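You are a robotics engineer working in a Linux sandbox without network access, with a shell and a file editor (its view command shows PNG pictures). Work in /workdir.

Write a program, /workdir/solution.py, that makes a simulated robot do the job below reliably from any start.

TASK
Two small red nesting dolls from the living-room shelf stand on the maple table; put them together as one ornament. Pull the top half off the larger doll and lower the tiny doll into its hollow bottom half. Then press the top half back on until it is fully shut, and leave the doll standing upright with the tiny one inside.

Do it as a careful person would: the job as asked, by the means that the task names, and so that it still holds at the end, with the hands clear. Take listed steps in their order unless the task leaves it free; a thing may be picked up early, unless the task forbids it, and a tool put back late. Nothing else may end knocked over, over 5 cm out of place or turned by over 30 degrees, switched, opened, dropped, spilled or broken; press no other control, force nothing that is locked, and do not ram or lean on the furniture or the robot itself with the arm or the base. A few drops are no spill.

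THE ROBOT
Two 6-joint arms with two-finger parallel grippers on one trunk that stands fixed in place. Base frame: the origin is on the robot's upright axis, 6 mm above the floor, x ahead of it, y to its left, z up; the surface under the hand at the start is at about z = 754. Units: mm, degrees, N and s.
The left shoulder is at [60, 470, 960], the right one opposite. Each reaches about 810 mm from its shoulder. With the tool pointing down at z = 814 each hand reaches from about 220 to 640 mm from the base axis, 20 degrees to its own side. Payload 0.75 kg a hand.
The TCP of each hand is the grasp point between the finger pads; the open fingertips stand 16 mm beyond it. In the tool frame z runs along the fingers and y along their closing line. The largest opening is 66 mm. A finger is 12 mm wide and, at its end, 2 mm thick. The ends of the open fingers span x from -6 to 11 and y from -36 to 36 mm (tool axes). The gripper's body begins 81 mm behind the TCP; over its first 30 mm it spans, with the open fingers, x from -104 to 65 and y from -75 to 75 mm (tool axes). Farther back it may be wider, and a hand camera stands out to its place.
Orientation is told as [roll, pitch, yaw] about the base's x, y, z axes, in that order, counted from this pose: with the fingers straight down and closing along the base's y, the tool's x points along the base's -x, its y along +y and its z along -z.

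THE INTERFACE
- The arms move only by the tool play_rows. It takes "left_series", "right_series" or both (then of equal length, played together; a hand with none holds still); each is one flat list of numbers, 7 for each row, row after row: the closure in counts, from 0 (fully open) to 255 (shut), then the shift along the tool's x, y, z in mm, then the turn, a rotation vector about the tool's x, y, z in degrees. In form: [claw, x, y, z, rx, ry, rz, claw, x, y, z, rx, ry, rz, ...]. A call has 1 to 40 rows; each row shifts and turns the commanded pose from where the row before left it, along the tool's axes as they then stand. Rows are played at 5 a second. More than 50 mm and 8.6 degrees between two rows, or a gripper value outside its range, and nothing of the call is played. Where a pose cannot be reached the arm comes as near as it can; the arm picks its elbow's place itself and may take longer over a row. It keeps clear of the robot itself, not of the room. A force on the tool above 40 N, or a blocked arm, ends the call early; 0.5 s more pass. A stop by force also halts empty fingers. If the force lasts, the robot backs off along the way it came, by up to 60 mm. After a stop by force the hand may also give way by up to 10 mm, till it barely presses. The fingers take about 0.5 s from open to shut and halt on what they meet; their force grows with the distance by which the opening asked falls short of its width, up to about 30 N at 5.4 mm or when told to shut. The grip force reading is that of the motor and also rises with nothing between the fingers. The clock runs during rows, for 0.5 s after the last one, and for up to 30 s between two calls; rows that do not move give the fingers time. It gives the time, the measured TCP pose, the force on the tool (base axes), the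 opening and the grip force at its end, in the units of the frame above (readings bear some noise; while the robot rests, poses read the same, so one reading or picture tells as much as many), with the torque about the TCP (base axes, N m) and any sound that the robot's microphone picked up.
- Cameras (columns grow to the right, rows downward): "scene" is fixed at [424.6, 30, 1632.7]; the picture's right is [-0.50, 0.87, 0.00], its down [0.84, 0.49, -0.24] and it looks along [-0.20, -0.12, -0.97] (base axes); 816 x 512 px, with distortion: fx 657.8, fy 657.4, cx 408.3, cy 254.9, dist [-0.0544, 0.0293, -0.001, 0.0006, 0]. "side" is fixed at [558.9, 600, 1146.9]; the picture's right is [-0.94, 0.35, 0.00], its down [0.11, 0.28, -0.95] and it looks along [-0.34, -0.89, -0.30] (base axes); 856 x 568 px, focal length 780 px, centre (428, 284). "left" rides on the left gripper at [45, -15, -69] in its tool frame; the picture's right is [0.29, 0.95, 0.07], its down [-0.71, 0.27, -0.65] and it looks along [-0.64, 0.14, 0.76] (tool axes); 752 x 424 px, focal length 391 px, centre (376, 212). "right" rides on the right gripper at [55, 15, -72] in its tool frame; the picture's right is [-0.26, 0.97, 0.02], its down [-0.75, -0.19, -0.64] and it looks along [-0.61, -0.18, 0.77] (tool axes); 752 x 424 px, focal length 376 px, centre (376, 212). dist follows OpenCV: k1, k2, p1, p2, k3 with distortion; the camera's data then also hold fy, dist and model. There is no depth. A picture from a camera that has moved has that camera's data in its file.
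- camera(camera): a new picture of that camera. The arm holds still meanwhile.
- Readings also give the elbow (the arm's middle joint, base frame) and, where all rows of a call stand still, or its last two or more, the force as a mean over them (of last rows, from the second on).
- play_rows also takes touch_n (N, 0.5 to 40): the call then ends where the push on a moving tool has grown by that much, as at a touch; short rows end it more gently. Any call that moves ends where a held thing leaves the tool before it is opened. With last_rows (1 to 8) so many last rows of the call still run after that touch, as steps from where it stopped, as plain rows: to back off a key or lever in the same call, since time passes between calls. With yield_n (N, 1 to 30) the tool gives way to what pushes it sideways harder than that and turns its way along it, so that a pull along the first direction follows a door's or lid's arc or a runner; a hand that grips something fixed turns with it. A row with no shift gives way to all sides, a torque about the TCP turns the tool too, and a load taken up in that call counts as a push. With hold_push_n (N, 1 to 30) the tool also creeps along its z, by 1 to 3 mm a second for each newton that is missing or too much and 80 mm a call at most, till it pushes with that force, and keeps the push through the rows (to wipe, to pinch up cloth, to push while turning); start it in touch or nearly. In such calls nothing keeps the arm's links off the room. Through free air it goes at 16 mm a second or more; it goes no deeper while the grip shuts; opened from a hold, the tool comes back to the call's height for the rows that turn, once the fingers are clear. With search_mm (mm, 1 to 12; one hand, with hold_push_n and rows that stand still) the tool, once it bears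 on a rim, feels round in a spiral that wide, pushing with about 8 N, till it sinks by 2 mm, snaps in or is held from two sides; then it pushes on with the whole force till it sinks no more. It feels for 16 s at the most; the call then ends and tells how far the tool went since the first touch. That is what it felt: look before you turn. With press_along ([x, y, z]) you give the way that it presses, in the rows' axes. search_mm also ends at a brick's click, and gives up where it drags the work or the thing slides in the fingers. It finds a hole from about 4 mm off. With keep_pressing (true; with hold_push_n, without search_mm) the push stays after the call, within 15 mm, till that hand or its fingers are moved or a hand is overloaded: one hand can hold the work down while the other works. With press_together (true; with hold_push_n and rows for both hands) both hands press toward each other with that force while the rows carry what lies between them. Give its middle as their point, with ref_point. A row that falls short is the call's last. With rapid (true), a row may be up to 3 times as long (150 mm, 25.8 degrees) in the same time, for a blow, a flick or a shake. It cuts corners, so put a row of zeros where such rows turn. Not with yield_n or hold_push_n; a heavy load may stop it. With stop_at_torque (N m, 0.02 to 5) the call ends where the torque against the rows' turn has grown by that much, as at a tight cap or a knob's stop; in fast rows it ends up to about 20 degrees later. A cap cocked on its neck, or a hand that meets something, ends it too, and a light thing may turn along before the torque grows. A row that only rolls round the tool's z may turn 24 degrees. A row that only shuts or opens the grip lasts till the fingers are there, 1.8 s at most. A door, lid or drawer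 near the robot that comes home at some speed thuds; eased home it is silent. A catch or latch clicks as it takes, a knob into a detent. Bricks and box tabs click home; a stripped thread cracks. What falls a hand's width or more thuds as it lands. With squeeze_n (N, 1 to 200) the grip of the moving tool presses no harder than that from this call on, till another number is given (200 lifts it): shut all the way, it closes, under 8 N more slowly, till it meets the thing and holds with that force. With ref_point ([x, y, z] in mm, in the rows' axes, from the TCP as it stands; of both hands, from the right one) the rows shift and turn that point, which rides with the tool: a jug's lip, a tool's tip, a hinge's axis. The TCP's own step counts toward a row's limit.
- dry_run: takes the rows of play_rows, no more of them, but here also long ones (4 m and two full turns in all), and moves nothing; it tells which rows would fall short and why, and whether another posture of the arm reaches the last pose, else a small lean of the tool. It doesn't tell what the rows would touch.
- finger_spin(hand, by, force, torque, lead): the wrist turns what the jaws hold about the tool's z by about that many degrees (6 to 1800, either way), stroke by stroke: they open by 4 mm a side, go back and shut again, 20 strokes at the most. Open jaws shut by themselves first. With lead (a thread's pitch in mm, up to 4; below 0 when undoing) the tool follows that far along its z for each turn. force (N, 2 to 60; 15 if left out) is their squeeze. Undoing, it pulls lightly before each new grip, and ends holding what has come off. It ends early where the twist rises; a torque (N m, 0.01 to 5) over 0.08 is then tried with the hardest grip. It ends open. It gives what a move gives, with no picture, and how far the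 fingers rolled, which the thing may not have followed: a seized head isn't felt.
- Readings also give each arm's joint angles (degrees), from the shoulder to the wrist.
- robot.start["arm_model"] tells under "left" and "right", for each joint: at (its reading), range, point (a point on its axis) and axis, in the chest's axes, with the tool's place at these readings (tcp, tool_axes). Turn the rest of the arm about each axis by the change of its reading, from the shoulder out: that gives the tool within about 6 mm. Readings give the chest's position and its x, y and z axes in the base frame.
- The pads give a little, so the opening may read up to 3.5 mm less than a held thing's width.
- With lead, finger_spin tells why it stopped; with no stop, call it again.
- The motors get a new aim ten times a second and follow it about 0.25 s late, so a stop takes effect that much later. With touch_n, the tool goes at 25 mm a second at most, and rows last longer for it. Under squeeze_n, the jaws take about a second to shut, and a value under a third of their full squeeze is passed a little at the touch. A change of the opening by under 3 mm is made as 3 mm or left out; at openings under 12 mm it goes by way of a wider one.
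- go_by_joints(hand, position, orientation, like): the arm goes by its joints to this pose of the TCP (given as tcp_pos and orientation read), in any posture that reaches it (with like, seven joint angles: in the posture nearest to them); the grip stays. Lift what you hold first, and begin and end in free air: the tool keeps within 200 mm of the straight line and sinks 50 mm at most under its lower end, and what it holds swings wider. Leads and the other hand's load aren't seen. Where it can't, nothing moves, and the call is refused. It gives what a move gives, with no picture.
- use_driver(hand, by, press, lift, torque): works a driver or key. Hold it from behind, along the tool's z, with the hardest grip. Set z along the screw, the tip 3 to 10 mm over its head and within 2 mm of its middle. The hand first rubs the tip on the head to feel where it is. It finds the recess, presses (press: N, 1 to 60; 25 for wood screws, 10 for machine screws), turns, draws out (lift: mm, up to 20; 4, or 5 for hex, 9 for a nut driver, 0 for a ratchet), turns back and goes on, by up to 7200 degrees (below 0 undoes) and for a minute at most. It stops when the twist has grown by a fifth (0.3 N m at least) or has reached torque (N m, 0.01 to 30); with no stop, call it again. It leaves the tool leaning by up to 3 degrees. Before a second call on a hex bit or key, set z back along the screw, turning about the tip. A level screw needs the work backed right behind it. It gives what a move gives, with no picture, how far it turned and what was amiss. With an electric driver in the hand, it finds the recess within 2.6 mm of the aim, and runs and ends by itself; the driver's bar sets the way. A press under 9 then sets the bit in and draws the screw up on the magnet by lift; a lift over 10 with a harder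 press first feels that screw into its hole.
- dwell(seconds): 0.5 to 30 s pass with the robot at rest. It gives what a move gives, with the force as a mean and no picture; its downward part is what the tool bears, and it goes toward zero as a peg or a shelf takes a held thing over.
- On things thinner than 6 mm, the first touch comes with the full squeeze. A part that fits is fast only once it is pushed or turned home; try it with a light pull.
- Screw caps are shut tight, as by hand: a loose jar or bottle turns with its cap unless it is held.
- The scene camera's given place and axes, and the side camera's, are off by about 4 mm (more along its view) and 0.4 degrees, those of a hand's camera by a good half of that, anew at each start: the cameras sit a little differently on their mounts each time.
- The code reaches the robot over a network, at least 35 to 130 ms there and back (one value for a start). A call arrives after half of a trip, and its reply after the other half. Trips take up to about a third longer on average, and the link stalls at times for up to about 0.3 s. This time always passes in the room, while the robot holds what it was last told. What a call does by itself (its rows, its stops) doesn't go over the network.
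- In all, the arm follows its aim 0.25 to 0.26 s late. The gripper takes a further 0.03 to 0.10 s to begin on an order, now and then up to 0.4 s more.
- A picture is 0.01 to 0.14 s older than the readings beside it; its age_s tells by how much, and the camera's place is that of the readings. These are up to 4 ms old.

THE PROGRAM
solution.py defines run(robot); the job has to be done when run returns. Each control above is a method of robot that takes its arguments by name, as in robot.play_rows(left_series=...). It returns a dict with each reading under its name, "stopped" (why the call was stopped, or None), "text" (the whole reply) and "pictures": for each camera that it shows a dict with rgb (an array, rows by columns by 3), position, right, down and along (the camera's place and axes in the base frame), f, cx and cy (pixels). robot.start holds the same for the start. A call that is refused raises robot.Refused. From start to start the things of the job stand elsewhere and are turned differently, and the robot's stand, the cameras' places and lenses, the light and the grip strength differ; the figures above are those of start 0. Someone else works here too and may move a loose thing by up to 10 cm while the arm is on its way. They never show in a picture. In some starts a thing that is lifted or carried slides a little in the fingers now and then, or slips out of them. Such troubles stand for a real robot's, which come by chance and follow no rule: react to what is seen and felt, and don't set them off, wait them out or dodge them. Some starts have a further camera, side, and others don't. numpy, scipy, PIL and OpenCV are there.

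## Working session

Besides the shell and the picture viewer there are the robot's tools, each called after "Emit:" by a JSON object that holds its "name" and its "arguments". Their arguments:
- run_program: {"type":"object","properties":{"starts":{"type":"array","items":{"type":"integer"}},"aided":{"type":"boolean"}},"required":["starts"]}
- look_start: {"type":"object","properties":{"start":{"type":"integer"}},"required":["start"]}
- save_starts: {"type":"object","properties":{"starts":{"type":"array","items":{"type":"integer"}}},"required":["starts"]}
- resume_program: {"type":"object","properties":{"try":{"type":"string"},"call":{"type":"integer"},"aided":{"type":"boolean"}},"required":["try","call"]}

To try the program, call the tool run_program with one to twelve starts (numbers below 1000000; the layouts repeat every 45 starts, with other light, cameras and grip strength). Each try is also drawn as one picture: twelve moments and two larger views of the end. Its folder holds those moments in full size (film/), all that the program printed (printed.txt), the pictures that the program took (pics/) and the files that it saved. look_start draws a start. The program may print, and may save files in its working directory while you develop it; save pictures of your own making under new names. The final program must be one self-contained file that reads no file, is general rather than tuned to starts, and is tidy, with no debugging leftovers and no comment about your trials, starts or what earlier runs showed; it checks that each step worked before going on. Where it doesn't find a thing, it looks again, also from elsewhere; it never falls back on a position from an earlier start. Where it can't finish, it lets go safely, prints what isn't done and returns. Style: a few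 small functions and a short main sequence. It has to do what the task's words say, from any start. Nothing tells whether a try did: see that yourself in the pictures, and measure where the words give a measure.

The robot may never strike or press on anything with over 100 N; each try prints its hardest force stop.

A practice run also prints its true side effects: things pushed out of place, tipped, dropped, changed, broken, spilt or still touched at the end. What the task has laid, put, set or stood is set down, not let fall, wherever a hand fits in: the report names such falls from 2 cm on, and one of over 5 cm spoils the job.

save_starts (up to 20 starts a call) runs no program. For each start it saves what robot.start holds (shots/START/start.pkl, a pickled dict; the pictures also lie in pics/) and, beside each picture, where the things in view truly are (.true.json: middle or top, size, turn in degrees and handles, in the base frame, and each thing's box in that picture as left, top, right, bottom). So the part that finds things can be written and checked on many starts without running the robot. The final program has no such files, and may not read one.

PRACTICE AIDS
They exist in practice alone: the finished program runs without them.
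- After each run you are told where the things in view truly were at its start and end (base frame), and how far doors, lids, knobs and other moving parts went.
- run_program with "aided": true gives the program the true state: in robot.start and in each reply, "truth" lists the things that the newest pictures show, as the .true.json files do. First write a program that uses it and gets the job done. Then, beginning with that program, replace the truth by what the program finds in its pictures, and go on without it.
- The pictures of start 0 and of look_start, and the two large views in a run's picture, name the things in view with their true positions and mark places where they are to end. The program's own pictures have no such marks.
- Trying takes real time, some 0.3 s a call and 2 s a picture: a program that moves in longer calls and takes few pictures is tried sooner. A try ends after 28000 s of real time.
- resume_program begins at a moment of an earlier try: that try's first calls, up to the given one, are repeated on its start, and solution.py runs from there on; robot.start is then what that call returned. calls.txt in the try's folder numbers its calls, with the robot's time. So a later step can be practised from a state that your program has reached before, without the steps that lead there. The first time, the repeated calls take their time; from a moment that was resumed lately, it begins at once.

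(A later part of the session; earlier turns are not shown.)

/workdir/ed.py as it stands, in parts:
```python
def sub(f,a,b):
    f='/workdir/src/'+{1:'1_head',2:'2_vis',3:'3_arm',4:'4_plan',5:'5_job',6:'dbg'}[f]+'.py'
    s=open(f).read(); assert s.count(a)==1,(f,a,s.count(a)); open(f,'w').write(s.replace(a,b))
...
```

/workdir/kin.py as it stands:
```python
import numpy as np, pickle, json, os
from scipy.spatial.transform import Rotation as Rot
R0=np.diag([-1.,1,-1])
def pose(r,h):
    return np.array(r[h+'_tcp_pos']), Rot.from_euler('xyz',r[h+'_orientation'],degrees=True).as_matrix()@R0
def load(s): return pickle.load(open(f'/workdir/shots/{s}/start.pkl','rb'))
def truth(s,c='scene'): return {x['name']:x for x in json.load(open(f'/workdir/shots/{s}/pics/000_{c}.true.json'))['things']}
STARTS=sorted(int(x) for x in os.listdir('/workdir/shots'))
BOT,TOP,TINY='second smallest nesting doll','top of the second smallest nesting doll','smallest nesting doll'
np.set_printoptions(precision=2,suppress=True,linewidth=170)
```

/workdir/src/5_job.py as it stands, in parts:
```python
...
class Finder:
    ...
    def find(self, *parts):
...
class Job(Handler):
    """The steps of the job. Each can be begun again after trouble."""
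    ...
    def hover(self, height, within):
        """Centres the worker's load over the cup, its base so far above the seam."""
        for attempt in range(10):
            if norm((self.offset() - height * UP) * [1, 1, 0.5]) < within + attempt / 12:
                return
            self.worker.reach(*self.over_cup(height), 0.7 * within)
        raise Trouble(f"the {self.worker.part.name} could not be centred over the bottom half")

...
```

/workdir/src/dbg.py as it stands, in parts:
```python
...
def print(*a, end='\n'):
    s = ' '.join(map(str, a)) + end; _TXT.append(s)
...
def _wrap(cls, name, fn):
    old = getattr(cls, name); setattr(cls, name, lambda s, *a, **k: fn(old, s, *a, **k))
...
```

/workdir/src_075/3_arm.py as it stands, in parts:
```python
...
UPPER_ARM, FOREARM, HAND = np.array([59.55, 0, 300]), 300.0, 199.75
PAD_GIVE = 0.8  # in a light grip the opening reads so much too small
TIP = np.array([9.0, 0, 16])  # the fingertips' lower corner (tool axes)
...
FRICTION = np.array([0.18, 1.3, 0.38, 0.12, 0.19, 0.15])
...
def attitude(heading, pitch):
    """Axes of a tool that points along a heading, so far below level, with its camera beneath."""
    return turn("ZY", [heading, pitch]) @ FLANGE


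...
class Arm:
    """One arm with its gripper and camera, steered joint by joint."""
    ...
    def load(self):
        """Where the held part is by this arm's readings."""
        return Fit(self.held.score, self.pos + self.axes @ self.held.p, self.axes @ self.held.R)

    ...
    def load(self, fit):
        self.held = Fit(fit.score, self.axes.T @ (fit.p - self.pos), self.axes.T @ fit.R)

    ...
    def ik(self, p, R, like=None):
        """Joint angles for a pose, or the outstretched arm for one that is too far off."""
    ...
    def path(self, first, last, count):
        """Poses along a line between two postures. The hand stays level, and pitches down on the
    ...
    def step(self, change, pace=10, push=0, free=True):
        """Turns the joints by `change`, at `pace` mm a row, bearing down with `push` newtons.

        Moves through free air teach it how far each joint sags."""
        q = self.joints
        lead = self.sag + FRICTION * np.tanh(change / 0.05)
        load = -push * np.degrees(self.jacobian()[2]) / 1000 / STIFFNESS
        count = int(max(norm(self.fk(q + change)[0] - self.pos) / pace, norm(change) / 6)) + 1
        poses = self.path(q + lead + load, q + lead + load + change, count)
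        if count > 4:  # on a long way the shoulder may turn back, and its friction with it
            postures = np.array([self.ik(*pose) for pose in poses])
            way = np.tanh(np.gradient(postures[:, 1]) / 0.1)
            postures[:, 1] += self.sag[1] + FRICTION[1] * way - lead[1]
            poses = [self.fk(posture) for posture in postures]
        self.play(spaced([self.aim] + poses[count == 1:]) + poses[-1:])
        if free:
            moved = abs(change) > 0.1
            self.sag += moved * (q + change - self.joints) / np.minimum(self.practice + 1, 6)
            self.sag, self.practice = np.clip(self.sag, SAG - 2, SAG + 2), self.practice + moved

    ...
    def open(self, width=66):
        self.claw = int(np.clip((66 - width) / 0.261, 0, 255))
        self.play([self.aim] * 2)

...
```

```bash
cd /workdir && cat mk.sh; cat L; cat src/dbg.py; ls; ls runs | tail -3 2>/dev/null
```

```text
#!/bin/bash
# mk.sh: development build; mk.sh final: the tidy file alone
cd /workdir
if [ "$1" = final ]; then cat src/[1-5]_*.py | grep -v '# DEBUG' > solution.py; else cat src/[1-5]_*.py $1 src/dbg.py > solution.py; fi
python3 -m py_compile solution.py && wc -l solution.py
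#!/bin/bash
# L run.start [from-pattern] : short log
r=${1%.*}; s=${1#*.}; f=/workdir/runs/$(printf %03d $r)_start$s/log.txt
if [ -n "$2" ]; then sed -n "/$2/,\$p" $f; else cat $f; fi | if [ -n "$3" ]; then head -$3 | sed 's/lead \[[^]]*\]//'; else grep -v '^      \.'; fi | sed 's/  */ /g; s/\[ /[/g; s/, /,/g' | cut -c1-190


# ======== development logging only
import pickle as _pk, traceback as _tb
np.set_printoptions(precision=1, suppress=True, linewidth=200, floatmode='fixed')
_LOG = []; _print = print; _TXT = []
def print(*a, end='\n'):
    s = ' '.join(map(str, a)) + end; _TXT.append(s)
def _truth(t):
    return ' '.join('%s%s/%d' % (x['name'][:3], [int(c) for c in x['centre']], x.get('tilt', -1)) for x in t or [] if 'doll' in x['name'])
def _wrap(cls, name, fn):
    old = getattr(cls, name); setattr(cls, name, lambda s, *a, **k: fn(old, s, *a, **k))
def _play(old, s, poses, **k):
    try: old(s, poses, **k)
    finally:
        r = s.reading
        print('      .', s.name[0], r['time_s'], s.pos, 'lead', s.ik(*s.aim, s.joints) - s.joints, 'w', s.width, 'F', np.array(r[s.name + '_force']).round().astype(int))
def _call(old, s, c, **k):
    r = old(s, c, **k)
    if r.get('heard'): print('  HEARD', r['heard'], r['time_s'])
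    return r
_wrap(Link, 'call', _call)
def _view(old, s, picture, shift=0):
    old(s, picture, shift); s.log = dict(pic=picture, shift=shift, hide=[], fits=[], n=len(_LOG), truth=_TR[0]); _LOG.append(s.log)
    print('      . pic', s.log['n'], _truth(_TR[0]))
def _hide(old, s, c): s.log['hide'].append(c); old(s, c)
def _fit(old, s, part, size, p, R, doubt, *a, **k):
    f = old(s, part, size, p, R, doubt, *a, **k); s.log['fits'].append((tuple(part), size, p, R, doubt, tuple(f)))
    print('      . fit', part.name, '%.2f' % f.score, f.p, 'moved', f.p - p, 'tilt', rotvec(f.R)[:2], 'H %.1f' % size); return f
def _stage(name):
    def fn(old, s, *a, **k):
        print(' >', name, *[x.name if hasattr(x, 'name') else np.round(x, 1) for x in a if not isinstance(x, (Fit, list))]); r = old(s, *a, **k)
        if name == 'take': print('   took H %.1f w %.1f' % (s.size, a[0].width), 'bias', a[0].bias)
        return r
    return fn
_TR = [None]; DBG = []
_mp = make_plan
def make_plan(*a):
    p = _mp(*a); print(' plan %.1f' % p.cost, p.worker.name, p.place, p.heading, p.holder_heading); return p
_wrap(Arm, 'play', _play); _wrap(View, '__init__', _view); _wrap(View, 'hide', _hide); _wrap(View, 'fit', _fit)
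for _n in 'take pry pull set_down hover carry finish press seat find right recover bring stand_up'.split():
    if hasattr(Job, _n): _wrap(Job, _n, _stage(_n))
class _Robot:
    def __init__(s, r): s._r = r
    def __getattr__(s, k): return getattr(s._r, k)
    def camera(s, **k):
        r = s._r.camera(**k); _TR[0] = r.get('truth'); return r
_run = run
def run(robot):
    try: _run(_Robot(robot))
    except Exception: print(_tb.format_exc())
    T = ''.join(_TXT); open('log.txt', 'w').write(T); _pk.dump(_LOG, open('log.pkl', 'wb'))
    _print('\n'.join(l for l in T.split('\n') if l and (l[0] != ' ' or l.startswith('  HEARD') or l.startswith('  File'))).replace('  HEARD ', '').replace('; the commanded pose is now the measured one', '').replace('\n', '; ')[-420:])
L
P
__pycache__
an.py
b_make.py
b_run.py
base.py
bench.pkl
bench_out.pkl
br.py
crop.py
e.py
e_common.py
e_pull.py
ed.py
ev.py
fing.py
kin.py
lg.py
lst.py
mk.sh
mont.py
ov.py
ovc.py
p1.py
pics
plot.py
prof.py
prof2.py
q.py
rect.py
runs
sc.py
shots
show.py
solution.py
src
src_040
src_054
src_061
src_075
start0
t_b.py
t_cal.py
t_cal2.py
t_clear.py
t_crack.py
t_cup.py
t_f.py
t_f2.py
t_face.py
t_far.py
t_h.py
t_h2.py
t_head.py
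t_heads.py
t_lie.py
t_ly.py
t_mv.py
t_near.py
t_obs.py
t_plan.py
t_pry.py
t_rim.py
t_same.py
t_sc.py
t_seam.py
t_search.py
t_top.py
th.py
tr.py
vis.py
vis_old.py
x_alone.py
x_deaf.py
x_dry.py
x_face.py
x_grip.py
x_lift.py
x_pop.py
x_pry.py
x_pull.py
zz.py
079_start144
079_start145
079_start146
```

```bash
cd /workdir && ./L 79.140 'lying 0.0 right' 70
```

```text
 lying 0.0 right 0 126 azimuth -91.82128643482578
 . pic 45 sec[443,93,780]/0 sma[443,92,789]/0 top[481,-15,778]/106
 . r 213.4 [482.4 -52.6 950.8] w 66.0 F [6 3 6]
 . r 215.0 [481.6 -52.0 950.4] w 51.2 F [-1 -2 4]
 . r 217.4 [475.8 -51.7 878.1] w 51.2 F [5 3 6]
 . r 218.4 [478.1 -53.1 879.0] w 51.2 F [6 6 -6]
 . pic 46 sec[443,93,780]/0 sma[443,92,789]/0 top[481,-15,778]/106
 . fit top half 0.87 [479.2 2.9 773.3] moved [-0.9 -2.6 -1.9] tilt [83.0 78.0] H 59.4
 . r 221.1 [473.7 -28.5 816.8] w 51.2 F [-17 -16 5]
 . r 222.1 [475.2 -27.6 819.3] w 51.2 F [-14 -9 -1]
 . pic 47 sec[443,93,780]/0 sma[443,92,789]/0 top[481,-15,778]/106
 . fit top half 0.83 [478.9 3.3 777.3] moved [-0.3 0.4 4.0] tilt [83.1 78.3] H 59.4
 . r 224.1 [478.0 -16.2 778.8] w 51.2 F [-16 -15 6]
 . r 225.1 [477.6 -14.9 782.4] w 51.2 F [-15 -10 0]
 . pic 48 sec[443,93,780]/0 sma[443,92,789]/0 top[481,-15,778]/106
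 . fit top half 0.90 [478.4 3.5 779.1] moved [-0.5 0.2 1.8] tilt [83.1 78.3] H 59.4
 . r 226.4 [476.5 -10.7 781.7] w 51.2 F [12 8 -1]
 . r 227.4 [476.1 -11.1 781.7] w 51.2 F [-6 -4 -1]
 . r 228.4 [477.5 -10.1 783.6] w 51.2 F [-14 -10 0]
 . r 229.5 [478.0 -11.9 781.3] w 51.2 F [12 9 -2]
 . r 230.4 [476.8 -11.1 781.5] w 51.2 F [-4 -3 -1]
 . r 231.4 [476.5 -11.1 781.5] w 51.2 F [-9 -6 -1]
 . r 232.4 [476.7 -11.6 781.5] w 51.2 F [-11 -8 -1]
 . r 233.3 [477.1 -11.1 782.9] w 51.2 F [-8 -7 -2]
 . r 234.3 [477.9 -11.2 782.7] w 51.2 F [12 10 -1]
 . pic 49 sec[443,93,780]/0 sma[443,92,789]/0 top[481,-15,778]/106
 . fit top half 0.90 [478.6 3.6 779.2] moved [0.1 0.1 0.2] tilt [83.2 78.4] H 59.4
 . r 236.9 [478.0 -13.3 781.3] w 32.3 F [-8 -5 0]
 light top half -1.0
 . r 237.8 [478.3 -12.5 781.8] w 31.7 F [13 10 0]
 . r 239.8 [477.4 -12.4 825.2] w 31.7 F [0 1 -9]
 > set_down [477.2 -68.9 760.0] 0
 > carry [479.9 -71.2 761.9] 0 48
 . r 241.4 [476.2 -12.7 808.2] w 31.7 F [-8 -6 5]
 . r 242.4 [481.1 -11.0 818.1] w 31.7 F [-17 -13 0]
 . r 243.3 [479.7 -12.5 810.5] w 31.7 F [21 17 -8]
 . r 246.2 [474.6 -41.0 819.1] w 31.7 F [-10 -12 1]
 . pic 50 sec[443,93,780]/0 sma[443,92,789]/0 top[478,-44,816]/66
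 . fit top half 0.96 [467.4 -32.5 807.8] moved [0.1 0.8 1.0] tilt [27.7 61.0] H 59.4
 . held [12.0 -0.1 10.4] [-1.1 23.0] 31.7
 . r 247.2 [470.8 -42.5 805.5] w 31.7 F [12 14 -2]
 . r 247.9 [471.7 -42.1 812.9] w 31.7 F [-4 -6 1]
 . r 248.7 [471.8 -42.8 815.3] w 31.7 F [5 6 1]
 . r 249.5 [472.0 -43.5 818.2] w 31.7 F [-12 -10 1]
 . r 250.3 [468.7 -47.8 802.2] w 31.7 F [15 17 -3]
 . r 251.1 [470.6 -45.9 817.4] w 31.7 F [-11 -10 2]
 . r 251.9 [470.7 -46.5 816.4] w 31.7 F [-6 -5 0]
 . r 252.9 [467.7 -49.0 806.6] w 31.7 F [-6 -6 -4]
 . r 253.7 [469.0 -47.8 819.6] w 31.7 F [-7 -6 2]
 . r 254.5 [469.0 -48.0 819.2] w 31.7 F [4 4 3]
Trouble: the right hand cannot get to [478.0 -71.0 788.0]
 > recover
 . l 255.7 [294.3 280.5 992.5] w 61.1 F [-1 2 -9]
 . l 258.1 [293.9 279.8 1030.3] w 61.1 F [0 0 -10]
 . l 259.8 [293.6 279.3 1081.2] w 61.1 F [-1 1 -10]
 . l 260.8 [292.8 277.3 1081.5] w 61.1 F [-4 3 -2]
 . l 262.6 [299.4 275.9 986.7] w 61.1 F [1 -1 6]
 . pic 51 sec[443,93,780]/0 sma[443,92,789]/0 top[466,-56,793]/75
 survey [663 -79 21] [683 -49 21]
 > set_down [388.4 91.2 760.0] 35
 > carry [391.1 88.9 761.9] 35 48
 . r 264.0 [465.8 -51.1 811.8] w 31.7 F [-4 -3 0]
 . r 265.2 [463.8 -53.0 822.3] w 31.7 F [-9 -8 0]
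 . r 266.1 [460.3 -56.1 807.4] w 31.7 F [5 4 -2]
 . r 267.5 [460.0 -58.5 806.4] w 31.7 F [-12 -12 -1]
 . r 268.9 [459.1 -58.8 802.1] w 31.7 F [-13 -13 -1]
 . r 270.2 [457.3 -60.4 792.1] w 31.7 F [21 19 -2]
 . r 271.6 [452.3 -59.7 787.0] w 0.0 F [1 1 2]
Trouble: stopped in row 4 (right hand): the held thing left the tool; the commanded pose is now the measured one
 > recover
```

```bash
cd /workdir && ls runs/079_start140 | head; grep -n "24[3-9]\.\|25[0-5]\." runs/079_start140/calls.txt | cut -c1-260 | head -20; python3 - <<'E'
import pickle, numpy as np
s=pickle.load(open('shots/0/start.pkl','rb'))
for j in s['arm_model']['right']['joints'] if 'joints' in s['arm_model']['right'] else s['arm_model']['right'].items(): print(j)
E
```

```text
calls.txt
film
film.png
log.pkl
log.txt
pics
printed.txt
solution.py
184:184 243.3 s play_rows
185:185 246.2 s play_rows
186:186 246.2 s camera
187:187 247.2 s play_rows
188:188 247.9 s play_rows
189:189 248.7 s play_rows
190:190 249.5 s play_rows
191:191 250.3 s play_rows
192:192 251.1 s play_rows
193:193 251.9 s play_rows
194:194 252.9 s play_rows
195:195 253.7 s play_rows
196:196 254.5 s play_rows
197:197 255.7 s play_rows
('at', [59.82, 10.45, 0.0, 73.18, 0.0, 96.98, 59.82])
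('range', [[-175.0, 175.0], [-104.0, 70.0], [0.0, 0.0], [2.0, 178.0], [-175.0, 175.0], [-105.0, 126.0], [-175.0, 175.0]])
('point', [[60.0, -470.0, -48.0], [60.0, -470.0, 0.0], [60.0, -470.0, 0.0], [116.8, -372.3, 284.2], [216.7, -200.5, 306.4], [266.7, -114.6, 317.5], [266.1, -115.6, 212.8]])
('axis', [[0.0, 0.0, 1.0], [-0.8645, 0.5027, 0.0], [0.0, 0.0, 0.0], [-0.8645, 0.5027, 0.0], [0.4996, 0.8591, 0.111], [-0.8645, 0.5027, -0.0001], [-0.0053, -0.0093, -0.9999]])
('slides', [False, False, False, False, False, False, False])
('tcp', [265.7, -116.5, 117.8])
('tool_axes', [[-1.0, 0.0008, 0.0045], [0.0008, 1.0, -0.0093], [-0.0045, -0.0093, -0.9999]])
```

```bash
cd /workdir && cat t_ly.py | head -50; cat t_plan.py | head -30
```

```text
import pickle,time
for f in '1_head 2_vis 3_arm 4_plan 5_job'.split(): exec(open('src/%s.py'%f).read())
class R: start=pickle.load(open('shots/24/start.pkl','rb'))
j=Job(R)
t=time.time(); r=plan_lying(j.arms,np.array([572.,-32,760]),-24,NOTHING); print(time.time()-t, r[0],r[1].name,r[2:])
for x,y in (350,0),(450,0),(500,-50),(550,-100),(600,-50),(620,0):
    print(x,y,[ '%.0f%s'%(r[0],'' if r[2]==0 and r[3]>110 else '*') for b in range(-180,180,30) for r in [plan_lying(j.arms,np.array([x,y,760.]),b,NOTHING)]])
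import kin,time,sys
for f in ('1_head','2_vis','3_arm','4_plan','5_job'): exec(''.join(l for l in open('src/%s.py'%f) if '# DEBUG' not in l))
Arm.calibrate=lambda s:np.zeros(3)
def gap(a,b): return (norm(a[:, None, :2] - b[:, :2], axis=2) - a[:, 2:] - b[:, 2]).min()
for s in (map(int,sys.argv[1:]) if sys.argv[1:] else range(45)):
    class Rb:
        start=kin.load(s)
        def camera(camera): return Rb.start
    J=Job(Rb);t=kin.truth(s);d,y=[np.r_[t[k]['centre'][:2],760] for k in (kin.BOT,kin.TINY)];t0=time.time();P=make_plan(J.arms,d,y)
    J.adopt(P);J.home=d;J.places={TINY:y,DOLL:P.place,CUP:P.place,TOP:P.place};J.note_halves(True);J.holder.part=CUP;J.worker.part=TOP;J.survey=lambda v:None
    J.set_down=lambda p,h:J.places.update({TOP:p})
    ht=J.put_aside();sp=J.places[TOP];c,h=J.heading_for(TINY,y,P.heading)
    print(s,'%.1f'%P.cost,P.worker.name[0],'' if P.place is d else P.place[:2],P.heading,P.holder_heading,'| top',(sp-d)[:2].astype(int),ht,'%.1f'%J.heading_for(TOP,sp)[0],'gap %d'%gap(footprint(sp,ht,HAND_AT_TABLE),J.others(TOP)),
      '| tiny',(y-d)[:2].astype(int),'%.1f %d'%(J.heading_for(TINY,y)[0],h),'gap %d'%gap(footprint(y,h,HAND_AT_TABLE),J.others(TINY)),'turn %.1f'%plan_in_turn(J.arms,P.place,y,NOTHING).cost)
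```

```bash
cd /workdir && cat > t_path.py <<'E'
import pickle,time
for f in ('1_head','2_vis','3_arm','4_plan','5_job'): exec(''.join(l for l in open('src/%s.py'%f) if '# DEBUG' not in l))
np.set_printoptions(precision=0,suppress=True,linewidth=200)
Arm.calibrate=lambda s:np.zeros(3)
class R: start=pickle.load(open('shots/24/start.pkl','rb'))
j=Job(R); a=j.arms[1]
q0=a.ik(np.array([479.7,-12.5,810.5]),attitude(-92,126)); q1=a.ik(np.array([470,-71.2,822]),attitude(0,44+8))
print(q0,q1)
n=int(norm(q1-q0)/6)+1
for p,R_ in a.path(q0,q1,n): print(a.ik(p,R_))
E
python3 t_path.py; python3 - <<'E'
import pickle,numpy as np
L=pickle.load(open('/workdir/runs/079_start140/log.pkl','rb'))
for n in (49,50): print({k:v for k,v in L[n]['pic'].items() if k!='rgb'})
E
```

```text
[ 39.  50.  66.  39.  45. 108.] [ 54.  41.  83. -48.  42.  87.]
[ 39.  50.  66.  39.  45. 108.]
[ 39.  52.  60.  32.  53. 109.]
[ 40.  55.  53.  27.  60. 109.]
[ 41.  57.  47.  22.  67. 108.]
[ 41.  60.  40.  17.  74. 106.]
[ 42.  63.  34.  13.  80. 104.]
[ 44.  65.  29.   8.  84. 100.]
[45. 66. 27.  4. 87. 96.]
[46. 65. 29. -1. 87. 92.]
[48. 62. 33. -6. 84. 88.]
[ 49.  59.  40. -10.  80.  85.]
[ 50.  56.  47. -15.  75.  83.]
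[ 51.  53.  54. -20.  69.  81.]
[ 52.  50.  61. -26.  63.  80.]
[ 53.  47.  69. -32.  56.  81.]
[ 54.  44.  76. -39.  49.  83.]
[ 54.  41.  83. -48.  42.  87.]
{'position': array([497.2, -10.6, 870.6]), 'right': array([ 0.9417, -0.2663, -0.2055]), 'down': array([-0.2475, -0.9623,  0.1128]), 'along': array([-0.2279, -0.0553, -0.9722]), 'f': 328.3, 'cx': 376.0, 'cy': 212.0, 'age_s': 0.032}
{'position': array([453.8,  17.1, 884.8]), 'right': array([ 0.9283,  0.3699, -0.0361]), 'down': array([ 0.2805, -0.6335,  0.721 ]), 'along': array([ 0.2438, -0.6795, -0.692 ]), 'f': 328.3, 'cx': 376.0, 'cy': 212.0, 'age_s': 0.017}
```

```bash
cd /workdir && cat > solution.py <<'E'
def run(robot):
    print(robot.start["text"][:1800]); print(robot.start.get("stopped"))
    raise SystemError("probe only")
E
```

```text
(no output)
```

Emit:
{"name": "resume_program", "arguments": {"try": "079_start140", "call": 185, "aided": true}}

```text
start 140: the program crashed; ended at 246 s after 0 calls; force stops 0; side effects: nesting doll/cap is still touched; picture: runs/080_start140/film.png
truly, at the start (base frame, mm): second smallest nesting doll middle [446.0, 92.0, 780.0], turned 103.0 degrees; smallest nesting doll middle [366.0, 51.0, 785.0], turned 51.0 degrees; top of the second smallest nesting doll middle [446.0, 92.0, 808.0], turned 103.0 degrees; poetry book middle [632.0, -234.0, 798.0], turned 49.0 degrees; tea timer middle [637.0, 326.0, 828.0], turned 46.0 degrees; travel book middle [632.0, -234.0, 777.0], turned 62.0 degrees; tumbler middle [628.0, 419.0, 811.0], turned 40.0 degrees; mug middle [581.0, 539.0, 813.0], turned -163.0 degrees
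truly, at the end (base frame, mm): second smallest nesting doll middle [443.0, 93.0, 780.0], turned 103.0 degrees; smallest nesting doll middle [443.0, 92.0, 789.0], turned 48.0 degrees; top of the second smallest nesting doll middle [478.0, -44.0, 816.0], turned 176.0 degrees; poetry book middle [632.0, -234.0, 798.0], turned 49.0 degrees; travel book middle [632.0, -234.0, 777.0], turned 62.0 degrees; tea timer middle [637.0, 326.0, 828.0], turned 46.0 degrees; tumbler middle [628.0, 419.0, 811.0], turned 40.0 degrees; mug middle [581.0, 539.0, 813.0], turned -163.0 degrees; wooden tray middle [898.0, 96.0, 796.0], turned 95.0 degrees
time_s: 246.2
left_tcp_pos: [293.7, 280.3, 992.2]
left_orientation: [-0.7, 0.4, -45.7]
left_force: [-0.8, 1.1, -9.5]
left_ft_torque: [-0.3, -0.31, -0.03]
left_grip_width: 46.9
left_finger_force: 0.1
left_joint angles: [38.6, -9.0, 0.0, 113.2, 0.6, 76.3, -7.3]
left_elbow: [68.7, 463.1, 1266.0]
right_tcp_pos: [474.5, -41.3, 819.1]
right_orientation: [-1.1, -4.7, -51.3]
right_force: [-11.1, -11.3, 1.9]
right_ft_torque: [0.35, -0.22, -0.01]
right_grip_width: 31.7
right_finger_force: 21.6
right_joint angles: [47.5, 70.9, 0.0, 15.9, -4.5, 94.9, 98.4]
right_elbow: [264.9, -247.1, 1002.1]
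right hand out of reach, approached as far as the arm can: row 11 (row 11: joint 2 at its end (1 is at the shoulder); short by 22.0 mm and 7.0 degrees)
right joints allow a turn about the tool's z of: [70.0, -270.0]
chest position: [0.0, -0.0, 960.0]
chest axes: [[1.0, 0.0, 0.0], [0.0, 1.0, 0.0], [0.0, 0.0, 1.0]]
None
Traceback (most recent call last):
  File "solution.py", line 3, in run
    raise SystemError("probe only")
SystemError: probe only
```

```bash
cd /workdir && cat > solution.py <<'E'
def show(r):
    print(r["right_tcp_pos"], r["right_orientation"], r["right_joint angles"], r["right_force"], [l for l in r["text"].split("\n") if "reach" in l or "command" in l], r.get("stopped"))
def run(robot):
    show(robot.start); print([k for k in robot.start if k not in ("pictures",)])
    show(robot.play_rows(right_series=[255,0,0,0,0,0,0]*2))
    print(robot.dry_run(right_series=[255,0,0,0,0,0,0])["text"][:700])
    show(robot.play_rows(right_series=[255,0,0,-10,0,0,0]*3))
    r=robot.go_by_joints(hand="right",position=[440,-80,880],orientation=[0,0,-50]); show(r); print(r["time_s"])
    show(robot.play_rows(right_series=[255,0,0,0,0,0,0]*2))
    raise SystemError("probe only")
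E
```

```text
(no output)
```

Emit:
{"name": "resume_program", "arguments": {"try": "079_start140", "call": 185, "aided": true}}

```text
start 140: the program crashed; ended at 251 s after 5 calls; force stops 0; side effects: nesting doll/cap is still touched; picture: runs/081_start140/film.png
truly, at the start (base frame, mm): second smallest nesting doll middle [446.0, 92.0, 780.0], turned 103.0 degrees; smallest nesting doll middle [366.0, 51.0, 785.0], turned 51.0 degrees; top of the second smallest nesting doll middle [446.0, 92.0, 808.0], turned 103.0 degrees; poetry book middle [632.0, -234.0, 798.0], turned 49.0 degrees; tea timer middle [637.0, 326.0, 828.0], turned 46.0 degrees; travel book middle [632.0, -234.0, 777.0], turned 62.0 degrees; tumbler middle [628.0, 419.0, 811.0], turned 40.0 degrees; mug middle [581.0, 539.0, 813.0], turned -163.0 degrees
truly, at the end (base frame, mm): second smallest nesting doll middle [443.0, 93.0, 780.0], turned 103.0 degrees; smallest nesting doll middle [443.0, 92.0, 789.0], turned 48.0 degrees; top of the second smallest nesting doll middle [437.0, -85.0, 849.0], turned -179.0 degrees; poetry book middle [632.0, -234.0, 798.0], turned 49.0 degrees; travel book middle [632.0, -234.0, 777.0], turned 62.0 degrees; tea timer middle [637.0, 326.0, 828.0], turned 46.0 degrees; tumbler middle [628.0, 419.0, 811.0], turned 40.0 degrees; mug middle [581.0, 539.0, 813.0], turned -163.0 degrees
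[474.5, -41.3, 819.1] [-1.1, -4.7, -51.3] [47.5, 70.9, 0.0, 15.9, -4.5, 94.9, 98.4] [-11.1, -11.3, 1.9] ['right hand out of reach, approached as far as the arm can: row 11 (row 11: joint 2 at its end (1 is at the shoulder); short by 22.0 mm and 7.0 degrees)'] None
['stopped', 'text', 'time_s', 'left_tcp_pos', 'left_orientation', 'left_force', 'left_ft_torque', 'left_grip_width', 'left_finger_force', 'left_joint angles', 'left_elbow', 'right_tcp_pos', 'right_orientation', 'right_force', 'right_ft_torque', 'right_grip_width', 'right_finger_force', 'right_joint angles', 'right_elbow', 'right hand out of reach, approached as far as the arm can', "right joints allow a turn about the tool's z of", 'chest position', 'chest axes', 'truth', 'arm_model']
[474.6, -41.3, 819.1] [-1.1, -4.8, -51.3] [47.5, 70.9, 0.0, 15.9, -4.5, 95.0, 98.4] [-10.3, -12.0, 2.5] [] None
every row is in reach
[470.9, -43.4, 836.5] [-1.8, -5.0, -51.2] [47.6, 70.9, 0.0, 12.6, -4.7, 99.0, 98.2] [-1.1, -3.1, -1.1] [] None
[436.0, -82.1, 852.9] [-3.1, -0.5, -49.9] [46.0, 46.7, 0.0, 56.7, -0.1, 79.6, 95.9] [21.6, 23.8, -2.7] [] None
250.0
[435.5, -82.9, 852.8] [-3.0, -0.5, -49.9] [45.9, 46.5, 0.0, 57.2, -0.1, 79.3, 95.8] [21.5, 23.0, -1.1] [] None
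Traceback (most recent call last):
  File "solution.py", line 10, in run
    raise SystemError("probe only")
SystemError: probe only
```

```bash
cd /workdir && cp -r src src_079 && cat ed.py && python3 - <<'E'
from ed import *
sub(3,'''            postures[:, 1] += self.sag[1] + FRICTION[1] * way - lead[1]
''','''            postures[:, 1] += self.sag[1] + FRICTION[1] * way - lead[1]
            postures[:, 1] = np.minimum(postures[:, 1], SHOULDER_END)
''')
sub(3,'''PAD_GIVE = 0.8''','''SHOULDER_END = 69.8  # the farthest that the upper arm leans out
PAD_GIVE = 0.8''')
sub(6,'''    return r
_wrap(Link''','''    for l in r.get('text', '').split('\\n'):
        if 'out of reach' in l: print('SHORT', l[:1], l[l.find('row'):][:120])
    return r
_wrap(Link''')
sub(5,'for attempt in range(10):\n        try:','for attempt in range(15):\n        try:')
E
./mk.sh; python3 t_plan.py 2>&1 | head -50
```

```text
def sub(f,a,b):
    f='/workdir/src/'+{1:'1_head',2:'2_vis',3:'3_arm',4:'4_plan',5:'5_job',6:'dbg'}[f]+'.py'
    s=open(f).read(); assert s.count(a)==1,(f,a,s.count(a)); open(f,'w').write(s.replace(a,b))
def swap(f,name,new):
    """replace a whole def"""
    import re
    f='/workdir/src/'+{1:'1_head',2:'2_vis',3:'3_arm',4:'4_plan',5:'5_job',6:'dbg'}[f]+'.py'
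    L=open(f).read().split('\n'); I=[i for i,l in enumerate(L) if re.match(r' *def %s\(' % name,l)]; assert len(I)==1,(name,I)
    i=I[0]; ind=len(L[i])-len(L[i].lstrip()); j=i+1
    while j<len(L) and (not L[j].strip() or len(L[j])-len(L[j].lstrip())>ind): j+=1
    while not L[j-1].strip(): j-=1
    L[i:j+(not new)]=new.strip('\n').split('\n') if new else []; open(f,'w').write('\n'.join(L))
1393 solution.py
0 1.4 r  80 -85 | top [ 77 -45] 80 0.4 gap 47 | tiny [-143 -111] 0.0 80 gap 138 turn 1.4
1 10.2 l  -75 90 | top [45 77] -75 0.4 gap 47 | tiny [-40  37] 3.8 -75 gap 11 turn 2.1
2 2.1 r  85 -80 | top [-77 -45] 35 0.1 gap 24 | tiny [-116 -155] 0.7 85 gap 73 turn 2.1
3 1.5 l  -85 80 | top [77 45] -85 0.4 gap 47 | tiny [-109   10] 0.1 -85 gap 61 turn 1.5
4 1.9 r  70 -95 | top [-90   0] 30 0.0 gap 47 | tiny [ 16 -93] 0.0 70 gap 51 turn 1.4
5 1.4 r  80 -85 | top [ 77 -45] 65 0.5 gap 40 | tiny [-80 -41] 0.0 85 gap 46 turn 1.4
6 1.4 r  75 -90 | top [ 77 -45] 60 0.5 gap 37 | tiny [-92 -65] 0.0 80 gap 69 turn 1.4
7 4.3 r  70 -95 | top [ 45 -77] 65 0.3 gap 47 | tiny [-65 -68] 0.0 75 gap 51 turn 1.7
8 1.7 r  80 -85 | top [ 45 -77] 80 0.5 gap 47 | tiny [-133  -94] 0.3 80 gap 119 turn 1.7
9 1.4 r  80 -85 | top [ 45 -77] 80 0.4 gap 47 | tiny [-111 -192] 0.0 80 gap 150 turn 1.4
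10 1.4 r  85 -80 | top [ 77 -45] 85 0.5 gap 47 | tiny [-53 -81] 0.0 85 gap 53 turn 1.4
11 1.4 r  80 -85 | top [ 77 -45] 70 0.4 gap 22 | tiny [ 140 -104] 0.3 65 gap 42 turn 1.4
12 4.4 r  60 -105 | top [ 45 -77] 60 0.2 gap 47 | tiny [-95 -70] 0.0 30 gap 75 turn 2.6
13 2.0 l  -85 80 | top [-77  45] -85 0.0 gap 47 | tiny [95 14] 0.6 -85 gap 45 turn 1.8
14 1.4 r  85 -80 | top [-77 -45] 85 0.1 gap 47 | tiny [  42 -123] 0.0 80 gap 86 turn 1.4
15 1.8 r  80 -85 | top [-77 -45] 80 0.0 gap 47 | tiny [107 -78] 0.4 80 gap 89 turn 1.4
16 2.0 r  95 -70 | top [ 77 -45] 80 0.5 gap 35 | tiny [ -14 -134] 0.0 85 gap 84 turn 1.4
17 1.4 r  80 -85 | top [ 77 -45] 80 0.5 gap 47 | tiny [ -22 -171] 0.0 80 gap 117 turn 1.4
18 1.4 r  75 -90 | top [ 45 -77] 65 0.4 gap 22 | tiny [  71 -187] 1.2 -20 gap 31 turn 2.6
19 1.4 r  75 -90 | top [-90   0] 40 0.0 gap 47 | tiny [ -58 -167] 0.0 75 gap 127 turn 1.4
20 3.2 r  45 -120 | top [-77  45] 40 0.1 gap 47 | tiny [-15 -97] 0.0 25 gap 55 turn 1.4
21 15.0 r  0 180 | top [-45  77] 0 0.0 gap 47 | tiny [-63 -75] 0.0 0 gap 54 turn 15.0
22 1.6 r  85 -80 | top [ 77 -45] 85 0.5 gap 47 | tiny [-98 -18] 0.2 85 gap 54 turn 1.6
23 1.8 r  80 -85 | top [-77 -45] 80 0.0 gap 47 | tiny [125 -27] 0.4 75 gap 72 turn 1.4
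24 1.9 r  80 -85 | top [-77 -45] 85 0.0 gap 47 | tiny [ 77 -72] 0.5 80 gap 62 turn 1.4
25 1.4 r  80 -85 | top [ 77 -45] 80 0.4 gap 47 | tiny [ -26 -183] 0.0 80 gap 129 turn 1.4
26 1.4 r  80 -85 | top [ 45 -77] 80 0.5 gap 47 | tiny [ -80 -107] 0.0 80 gap 85 turn 1.4
27 3.0 r  60 -105 | top [-90   0] 30 0.0 gap 47 | tiny [-10 -80] 0.0 70 gap 37 turn 1.4
28 2.2 r  80 -85 | top [ 45 -77] 80 0.2 gap 47 | tiny [-104  -88] 0.8 90 gap 93 turn 2.1
29 1.4 r  80 -85 | top [ 45 -77] 80 0.5 gap 47 | tiny [-74 -47] 0.0 80 gap 44 turn 1.4
30 1.4 r  75 -90 | top [-90   0] 40 0.1 gap 47 | tiny [  89 -136] 0.0 75 gap 119 turn 1.4
31 5.0 l  -100 65 | top [-77  45] -85 0.0 gap 47 | tiny [123 -18] 0.6 -80 gap 55 turn 4.6
32 1.4 r  90 -75 | top [ 77 -45] 85 0.5 gap 47 | tiny [ -51 -109] 0.0 85 gap 77 turn 1.4
33 15.7 r  5 185 | top [  0 -60] 15 0.1 gap 16 | tiny [-3 56] 0.7 -40 gap 13 turn 15.7
34 5.4 r  45 -120 | top [-77  44] 35 0.0 gap 47 | tiny [ -7 -77] 0.0 20 gap 34 turn 1.4
35 1.5 r  80 -85 | top [ 45 -77] 80 0.5 gap 47 | tiny [135 -73] 0.5 75 gap 25 turn 1.4
36 3.3 r  60 -105 | top [-90   0] 45 0.1 gap 47 | tiny [  81 -125] 0.0 20 gap 83 turn 2.1
37 1.7 r  65 -100 | top [-77 -45] 30 0.0 gap 47 | tiny [   3 -155] 0.0 70 gap 93 turn 1.5
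38 1.9 r  65 -100 | top [-90   0] 30 0.0 gap 19 | tiny [-122 -101] 0.0 25 gap 62 turn 1.4
39 10.3 r [450.  40.] 80 -85 | top [ 77 -45] 80 0.5 gap 55 | tiny [-43   8] 0.0 80 gap 33 turn 1.4
40 1.5 r  80 -85 | top [ 45 -77] 80 0.5 gap 47 | tiny [-120 -129] 0.1 80 gap 129 turn 1.5
41 1.4 r  80 -85 | top [-77 -45] 80 0.0 gap 47 | tiny [   4 -181] 0.0 5 gap 80 turn 1.4
42 1.4 l  -85 80 | top [77 45] -85 0.4 gap 47 | tiny [-132  -19] 0.0 -85 gap 76 turn 1.4
43 1.7 r  80 -85 | top [-77 -45] 80 0.0 gap 47 | tiny [ 40 -84] 0.3 80 gap 50 turn 1.4
44 1.4 r  75 -90 | top [-77 -45] 80 0.0 gap 47 | tiny [  21 -111] 0.0 75 gap 69 turn 1.4
```

Emit:
{"name": "run_program", "arguments": {"starts": [201,213,181,211,214,219,192,187], "aided": true}}

```text
start 201: the program ran to its end; ended at 339 s after 260 calls; force stops 0; side effects: none; picture: runs/082_start201/film.png
truly, at the start (base frame, mm): second smallest nesting doll middle [524.0, -723.0, 777.0], turned 52.0 degrees; smallest nesting doll middle [461.0, -798.0, 781.0], turned 155.0 degrees; poetry book middle [429.0, -1021.0, 795.0], turned 82.0 degrees; travel book middle [429.0, -1021.0, 774.0], turned 94.0 degrees; top of the second smallest nesting doll middle [524.0, -723.0, 805.0], turned 52.0 degrees
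truly, at the end (base frame, mm): second smallest nesting doll middle [522.0, -728.0, 777.0], turned 52.0 degrees; smallest nesting doll middle [523.0, -728.0, 785.0], turned 148.0 degrees
Trouble: the top did not come off; pop 152.7; Trouble: the tiny doll is not in the bottom half; snap 319.8; Done: the doll stands shut, with the tiny one inside.

start 213: the program ran to its end; ended at 222 s after 165 calls; force stops 0; side effects: none; picture: runs/082_start213/film.png
truly, at the start (base frame, mm): second smallest nesting doll middle [573.0, -672.0, 778.0], turned 48.0 degrees; smallest nesting doll middle [570.0, -616.0, 782.0], turned 149.0 degrees
truly, at the end (base frame, mm): second smallest nesting doll middle [567.0, -672.0, 778.0], turned 50.0 degrees; smallest nesting doll middle [567.0, -669.0, 787.0], turned -156.0 degrees
pop 60.1; snap 202.0; Done: the doll stands shut, with the tiny one inside.

start 181: the program ran to its end; ended at 208 s after 173 calls; force stops 0; side effects: none; picture: runs/082_start181/film.png
truly, at the start (base frame, mm): second smallest nesting doll middle [508.0, -58.0, 773.0], turned 72.0 degrees; smallest nesting doll middle [468.0, -21.0, 777.0], turned -59.0 degrees; top of the second smallest nesting doll middle [508.0, -58.0, 798.0], turned 72.0 degrees; tumbler middle [706.0, 216.0, 807.0], turned 50.0 degrees
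truly, at the end (base frame, mm): second smallest nesting doll middle [507.0, -57.0, 773.0], turned 75.0 degrees; smallest nesting doll middle [508.0, -56.0, 781.0], turned -55.0 degrees; top of the second smallest nesting doll middle [507.0, -57.0, 798.0], turned 74.0 degrees; poetry book middle [613.0, -391.0, 794.0], turned 46.0 degrees; travel book middle [613.0, -391.0, 773.0], turned 59.0 degrees
pop 54.6; snap 177.0; Done: the doll stands shut, with the tiny one inside.

start 211: the program ran to its end; ended at 210 s after 189 calls; force stops 0; side effects: none; picture: runs/082_start211/film.png
truly, at the start (base frame, mm): second smallest nesting doll middle [468.0, 148.0, 771.0], turned 110.0 degrees; smallest nesting doll middle [591.0, 130.0, 775.0], turned 160.0 degrees; top of the second smallest nesting doll middle [468.0, 148.0, 798.0], turned 110.0 degrees; tea timer middle [670.0, 321.0, 819.0], turned 52.0 degrees; poetry book middle [651.0, -149.0, 789.0], turned 49.0 degrees; tumbler middle [588.0, 499.0, 802.0], turned 75.0 degrees; travel book middle [651.0, -149.0, 768.0], turned 62.0 degrees
truly, at the end (base frame, mm): second smallest nesting doll middle [465.0, 150.0, 771.0], turned 107.0 degrees; smallest nesting doll middle [465.0, 150.0, 779.0], turned 137.0 degrees; top of the second smallest nesting doll middle [465.0, 150.0, 798.0], turned 108.0 degrees; tea timer middle [670.0, 321.0, 819.0], turned 52.0 degrees; poetry book middle [651.0, -149.0, 789.0], turned 49.0 degrees; travel book middle [651.0, -149.0, 768.0], turned 62.0 degrees
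pop 56.2; snap 180.8; Done: the doll stands shut, with the tiny one inside.

start 214: the program ran to its end; ended at 218 s after 180 calls; force stops 0; side effects: none; picture: runs/082_start214/film.png
truly, at the start (base frame, mm): second smallest nesting doll middle [439.0, 12.0, 770.0], turned 72.0 degrees; smallest nesting doll middle [432.0, -65.0, 774.0], turned 30.0 degrees; top of the second smallest nesting doll middle [439.0, 12.0, 795.0], turned 72.0 degrees; poetry book middle [602.0, -333.0, 789.0], turned 71.0 degrees; travel book middle [602.0, -333.0, 768.0], turned 83.0 degrees
truly, at the end (base frame, mm): second smallest nesting doll middle [438.0, 10.0, 770.0], turned 72.0 degrees; smallest nesting doll middle [439.0, 11.0, 777.0], turned 54.0 degrees; top of the second smallest nesting doll middle [438.0, 10.0, 795.0], turned 74.0 degrees; poetry book middle [602.0, -333.0, 789.0], turned 71.0 degrees; travel book middle [602.0, -333.0, 768.0], turned 83.0 degrees; tumbler middle [628.0, 297.0, 802.0], turned 84.0 degrees; tea timer middle [689.0, 174.0, 819.0], turned 79.0 degrees
pop 73.0; snap 183.7; Done: the doll stands shut, with the tiny one inside.

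start 219: the program ran to its end; ended at 277 s after 232 calls; force stops 0; side effects: none; picture: runs/082_start219/film.png
truly, at the start (base frame, mm): second smallest nesting doll middle [423.0, 1.0, 775.0], turned 106.0 degrees; smallest nesting doll middle [380.0, 9.0, 780.0], turned 28.0 degrees; top of the second smallest nesting doll middle [423.0, 1.0, 802.0], turned 106.0 degrees; tumbler middle [551.0, 258.0, 807.0], turned 97.0 degrees; poetry book middle [582.0, -264.0, 794.0], turned 99.0 degrees; travel book middle [582.0, -264.0, 773.0], turned 112.0 degrees; tea timer middle [675.0, 108.0, 824.0], turned 139.0 degrees
truly, at the end (base frame, mm): second smallest nesting doll middle [436.0, 9.0, 775.0], turned 92.0 degrees; smallest nesting doll middle [437.0, 10.0, 784.0], turned 36.0 degrees; tumbler middle [551.0, 258.0, 807.0], turned 97.0 degrees; poetry book middle [582.0, -264.0, 794.0], turned 99.0 degrees; travel book middle [582.0, -264.0, 773.0], turned 112.0 degrees; top of the second smallest nesting doll middle [436.0, 9.0, 802.0], turned 93.0 degrees; mug middle [586.0, 426.0, 809.0], turned -149.0 degrees; mug middle [573.0, 568.0, 809.0], turned -167.0 degrees; tea timer middle [675.0, 108.0, 824.0], turned 139.0 degrees
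pop 82.2; snap 228.1; Done: the doll stands shut, with the tiny one inside.

start 192: the program ran to its end; ended at 249 s after 209 calls; force stops 0; side effects: none; picture: runs/082_start192/film.png
truly, at the start (base frame, mm): second smallest nesting doll middle [489.0, 116.0, 773.0], turned 109.0 degrees; smallest nesting doll middle [394.0, 46.0, 777.0], turned 174.0 degrees; top of the second smallest nesting doll middle [489.0, 116.0, 800.0], turned 109.0 degrees; tea timer middle [677.0, 296.0, 821.0], turned 142.0 degrees; poetry book middle [681.0, -175.0, 791.0], turned 127.0 degrees; travel book middle [681.0, -175.0, 770.0], turned 140.0 degrees; tumbler middle [614.0, 457.0, 804.0], turned 101.0 degrees
truly, at the end (base frame, mm): second smallest nesting doll middle [490.0, 117.0, 773.0], turned 108.0 degrees; smallest nesting doll middle [489.0, 117.0, 781.0], turned -151.0 degrees; top of the second smallest nesting doll middle [490.0, 117.0, 800.0], turned 107.0 degrees; tumbler middle [614.0, 457.0, 804.0], turned 101.0 degrees; tea timer middle [677.0, 296.0, 821.0], turned 142.0 degrees; poetry book middle [681.0, -175.0, 791.0], turned 127.0 degrees
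pop 58.8; Trouble: the right camera does not show the tiny doll where it should be; snap 218.3; Done: the doll stands shut, with the tiny one inside.

start 187: the program ran to its end; ended at 267 s after 229 calls; force stops 0; side effects: none; picture: runs/082_start187/film.png
truly, at the start (base frame, mm): second smallest nesting doll middle [501.0, 92.0, 777.0], turned 90.0 degrees; smallest nesting doll middle [436.0, 24.0, 781.0], turned 151.0 degrees; top of the second smallest nesting doll middle [501.0, 92.0, 802.0], turned 90.0 degrees; tumbler middle [695.0, 341.0, 810.0], turned 57.0 degrees; tea timer middle [733.0, 249.0, 827.0], turned 130.0 degrees
truly, at the end (base frame, mm): second smallest nesting doll middle [494.0, 66.0, 777.0], turned 105.0 degrees; smallest nesting doll middle [495.0, 66.0, 785.0], turned 158.0 degrees; top of the second smallest nesting doll middle [494.0, 66.0, 802.0], turned 103.0 degrees; poetry book middle [642.0, -280.0, 797.0], turned 101.0 degrees; travel book middle [642.0, -280.0, 776.0], turned 114.0 degrees
Trouble: stopped in row 2 (right hand): the held thing left the tool; pop 113.2; snap 237.4; Done: the doll stands shut, with the tiny one inside.
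```

```bash
cd /workdir && grep -c SHORT runs/082_*/log.txt; ./L 82.187 | head -40; ./L 82.187 | tail -8; echo ----; ./L 82.201 'bring 18' | head -32
```

```text
runs/082_start181/log.txt:0
runs/082_start187/log.txt:0
runs/082_start192/log.txt:0
runs/082_start201/log.txt:0
runs/082_start211/log.txt:0
runs/082_start213/log.txt:0
runs/082_start214/log.txt:0
runs/082_start219/log.txt:0
 > find larger doll tiny doll
 survey [429 27 14] [498 98 23] lar [497 97] tin [429 26]
 plan 4.5 right [497.5 97.7 760.0] 70 -95
 > take right larger doll [497.5 97.7 760.0] 70
 caliper right 28.6 H 51.2
 caliper right 29.1 H 52.1
 light larger doll -2.3
Trouble: stopped in row 2 (right hand): the held thing left the tool; the commanded pose is now the measured one
 > recover
 > find larger doll tiny doll
 survey [429 27 14] [486 72 23] lar [486 71] tin [429 26]
 plan 1.6 right [486.4 72.0 760.0] 75 -90
 > take right larger doll [486.4 72.0 760.0] 75
 light larger doll -0.8
 took H 52.1 w 27.6 bias [3.1 -6.1 -1.9]
 > take left larger doll [486.4 72.0 760.0] -90
 HEARD pop 113.2
 light larger doll 0.0
 took H 52.1 w 28.3 bias [-6.3 -11.2 -1.9]
 > pull
 H [0.7 1.1 8.5] [-1 0] 0.59 0.74 W [-0.0 -1.7 9.8] [-1 1] 0.84 0.70 = [0.9 0.3 8.8] sec[491,66,777]/0 sma[436,24,781]/0 top[492,66,811]/1
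 survey
 > set_down [531.4 -6.0 760.0] 75
 > carry [534.4 -12.1 758.1] 75 48
 > find tiny doll
 survey [429 27 14] [528 -7 22] top [527 -7] tin [429 26]
 > take right tiny doll [429.2 26.8 760.0] 75
 light tiny doll -1.1
 took H 52.1 w 17.4 bias [5.5 -3.0 -1.3]
 > bring 18
 > carry [490.3 15.5 758.7] 75 43.5
 H [-2.2 -55.8 16.4] [0 1] 0.83 0.81 W [3.2 -55.4 18.5] [0 0] 0.87 0.81 = [-0.2 -58.4 18.3] sec[491,66,777]/0 sma[492,13,822]/1 top[539,-10,779]/0
 > hover 8 1.5
 H [0.4 3.2 13.6] [1 1] 0.72 0.84 W [0.1 5.8 13.1] [-1 1] 0.85 0.75 = [-0.1 4.5 13.6] sec[491,66,777]/0 sma[491,70,818]/0 top[539,-10,779]/0
 H [0.0 -2.1 7.2] [1 0] 0.70 0.83 W [0.1 1.5 6.7] [-2 1] 0.77 0.74 = [-0.3 0.5 7.3] sec[491,66,777]/0 sma[491,66,812]/0 top[539,-10,779]/0
 sink room 9.4 short -1.7
 head 0.19
 > find top half
 survey
 survey [528 -7 23] top [527 -7]
 H [-0.8 -2.9 7.7] [3 1] 0.67 0.76 W [-1.1 -1.9 8.9] [-1 1] 0.85 0.84 = [-0.8 -0.9 8.1] sec[490,66,777]/0 sma[491,66,785]/0 top[489,64,810]/0
 H [-0.2 -2.7 4.9] [2 1] 0.79 0.77 W [-0.5 -1.6 5.5] [-2 1] 0.85 0.77 = [-0.3 -1.0 5.1] sec[490,66,777]/0 sma[491,66,785]/0 top[490,65,807]/1
 H [0.3 -1.9 4.7] [2 1] 0.77 0.81 W [-0.1 -0.9 5.2] [-2 1] 0.87 0.77 = [0.1 -0.4 4.8] sec[490,66,777]/0 sma[491,66,785]/0 top[490,65,807]/0
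 > press 15
 H [-0.0 -1.6 1.0] [1 1] 0.78 0.76 W [-0.5 -0.8 1.6] [-4 0] 0.85 0.80 = [-0.2 -0.3 1.2] sec[490,65,777]/0 sma[491,65,785]/0 top[490,65,803]/1
 H [0.3 -1.7 0.8] [1 0] 0.78 0.77 W [-0.2 -1.0 1.4] [-4 0] 0.83 0.85 = [0.1 -0.4 1.0] sec[490,65,777]/0 sma[491,65,785]/0 top[490,64,803]/1
 HEARD snap 237.4
Done: the doll stands shut,with the tiny one inside.
----
 > bring 18
 > carry [478.7 -725.3 758.2] 0 47.0
 H [-38.3 -2.0 24.4] [-1 -1] 0.88 0.95 W [-38.3 -2.0 24.4] [-1 -1] 0.88 0.95 = [-40.0 -1.7 25.2] sec[524,-727,777]/0 sma[486,-727,832]/1 top[527,-641,778]/0
 > hover 8 1.5
 H [1.2 2.2 16.4] [1 0] 0.88 0.77 W [1.2 2.2 16.4] [1 0] 0.88 0.77 = [0.4 2.3 16.9] sec[524,-727,777]/0 sma[526,-725,823]/1 top[527,-641,778]/0
 H [1.3 0.1 6.9] [2 1] 0.84 0.82 W [1.3 0.1 6.9] [2 1] 0.84 0.82 = [0.3 0.3 7.4] sec[524,-727,777]/0 sma[525,-728,815]/2 top[527,-641,778]/0
 sink room 13.1 short -0.5
 head -0.01
Trouble: the tiny doll is not in the bottom half
 > recover
 head 0.28
 > find top half
 survey [521 -637 27] top [520 -637]
 > take right top half [520.9 -637.1 760.0] 5
 light top half -0.7
 took H 59.8 w 32.0 bias [0.8 0.0 -1.4]
 > bring 24
 > carry [484.0 -725.7 758.6] 0 47.0
 H [-34.9 -2.0 19.3] [1 2] 0.81 0.87 W [-34.9 -2.0 19.3] [1 2] 0.81 0.87 = [-38.1 -1.4 20.5] sec[524,-727,777]/0 sma[524,-727,785]/0 top[489,-727,824]/0
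 > hover 21 2.5
 H [3.9 1.4 20.8] [1 1] 0.89 0.74 W [3.9 1.4 20.8] [1 1] 0.89 0.74 = [1.1 1.9 22.0] sec[524,-727,777]/0 sma[524,-727,785]/0 top[527,-726,826]/1
 > hover 9 2.5
 H [4.1 1.3 20.8] [1 1] 0.93 0.72 W [4.1 1.3 20.8] [1 1] 0.93 0.72 = [2.0 1.8 21.6] sec[524,-727,777]/0 sma[524,-727,785]/0 top[527,-726,826]/1
 H [0.8 -1.1 8.2] [2 1] 0.84 0.79 W [0.8 -1.1 8.2] [2 1] 0.84 0.79 = [0.1 -0.9 8.4] sec[524,-727,777]/0 sma[524,-727,785]/0 top[525,-729,813]/1
 > hover 5.7 0.8
 H [0.8 -1.1 8.1] [2 1] 0.82 0.81 W [0.8 -1.1 8.1] [2 1] 0.82 0.81 = [0.3 -1.0 8.3] sec[524,-727,777]/0 sma[524,-727,785]/0 top[525,-729,813]/1
 H [0.2 0.1 4.5] [1 2] 0.81 0.75 W [0.2 0.1 4.5] [1 2] 0.81 0.75 = [-0.4 0.2 4.7] sec[524,-727,777]/0 sma[524,-727,785]/0 top[524,-727,810]/1
 > press 15
 H [-1.6 0.5 0.8] [0 3] 0.85 0.85 W [-1.6 0.5 0.8] [0 3] 0.85 0.85 = [-2.6 0.7 1.2] sec[523,-727,777]/1 sma[523,-727,786]/1 top[522,-727,806]/1
 H [-1.8 0.6 0.7] [0 4] 0.88 0.79 W [-1.8 0.6 0.7] [0 4] 0.88 0.79 = [-2.4 0.7 0.9] sec[522,-727,777]/1 sma[523,-727,785]/1 top[521,-727,806]/1
 HEARD snap 319.8
Done: the doll stands shut,with the tiny one inside.
```

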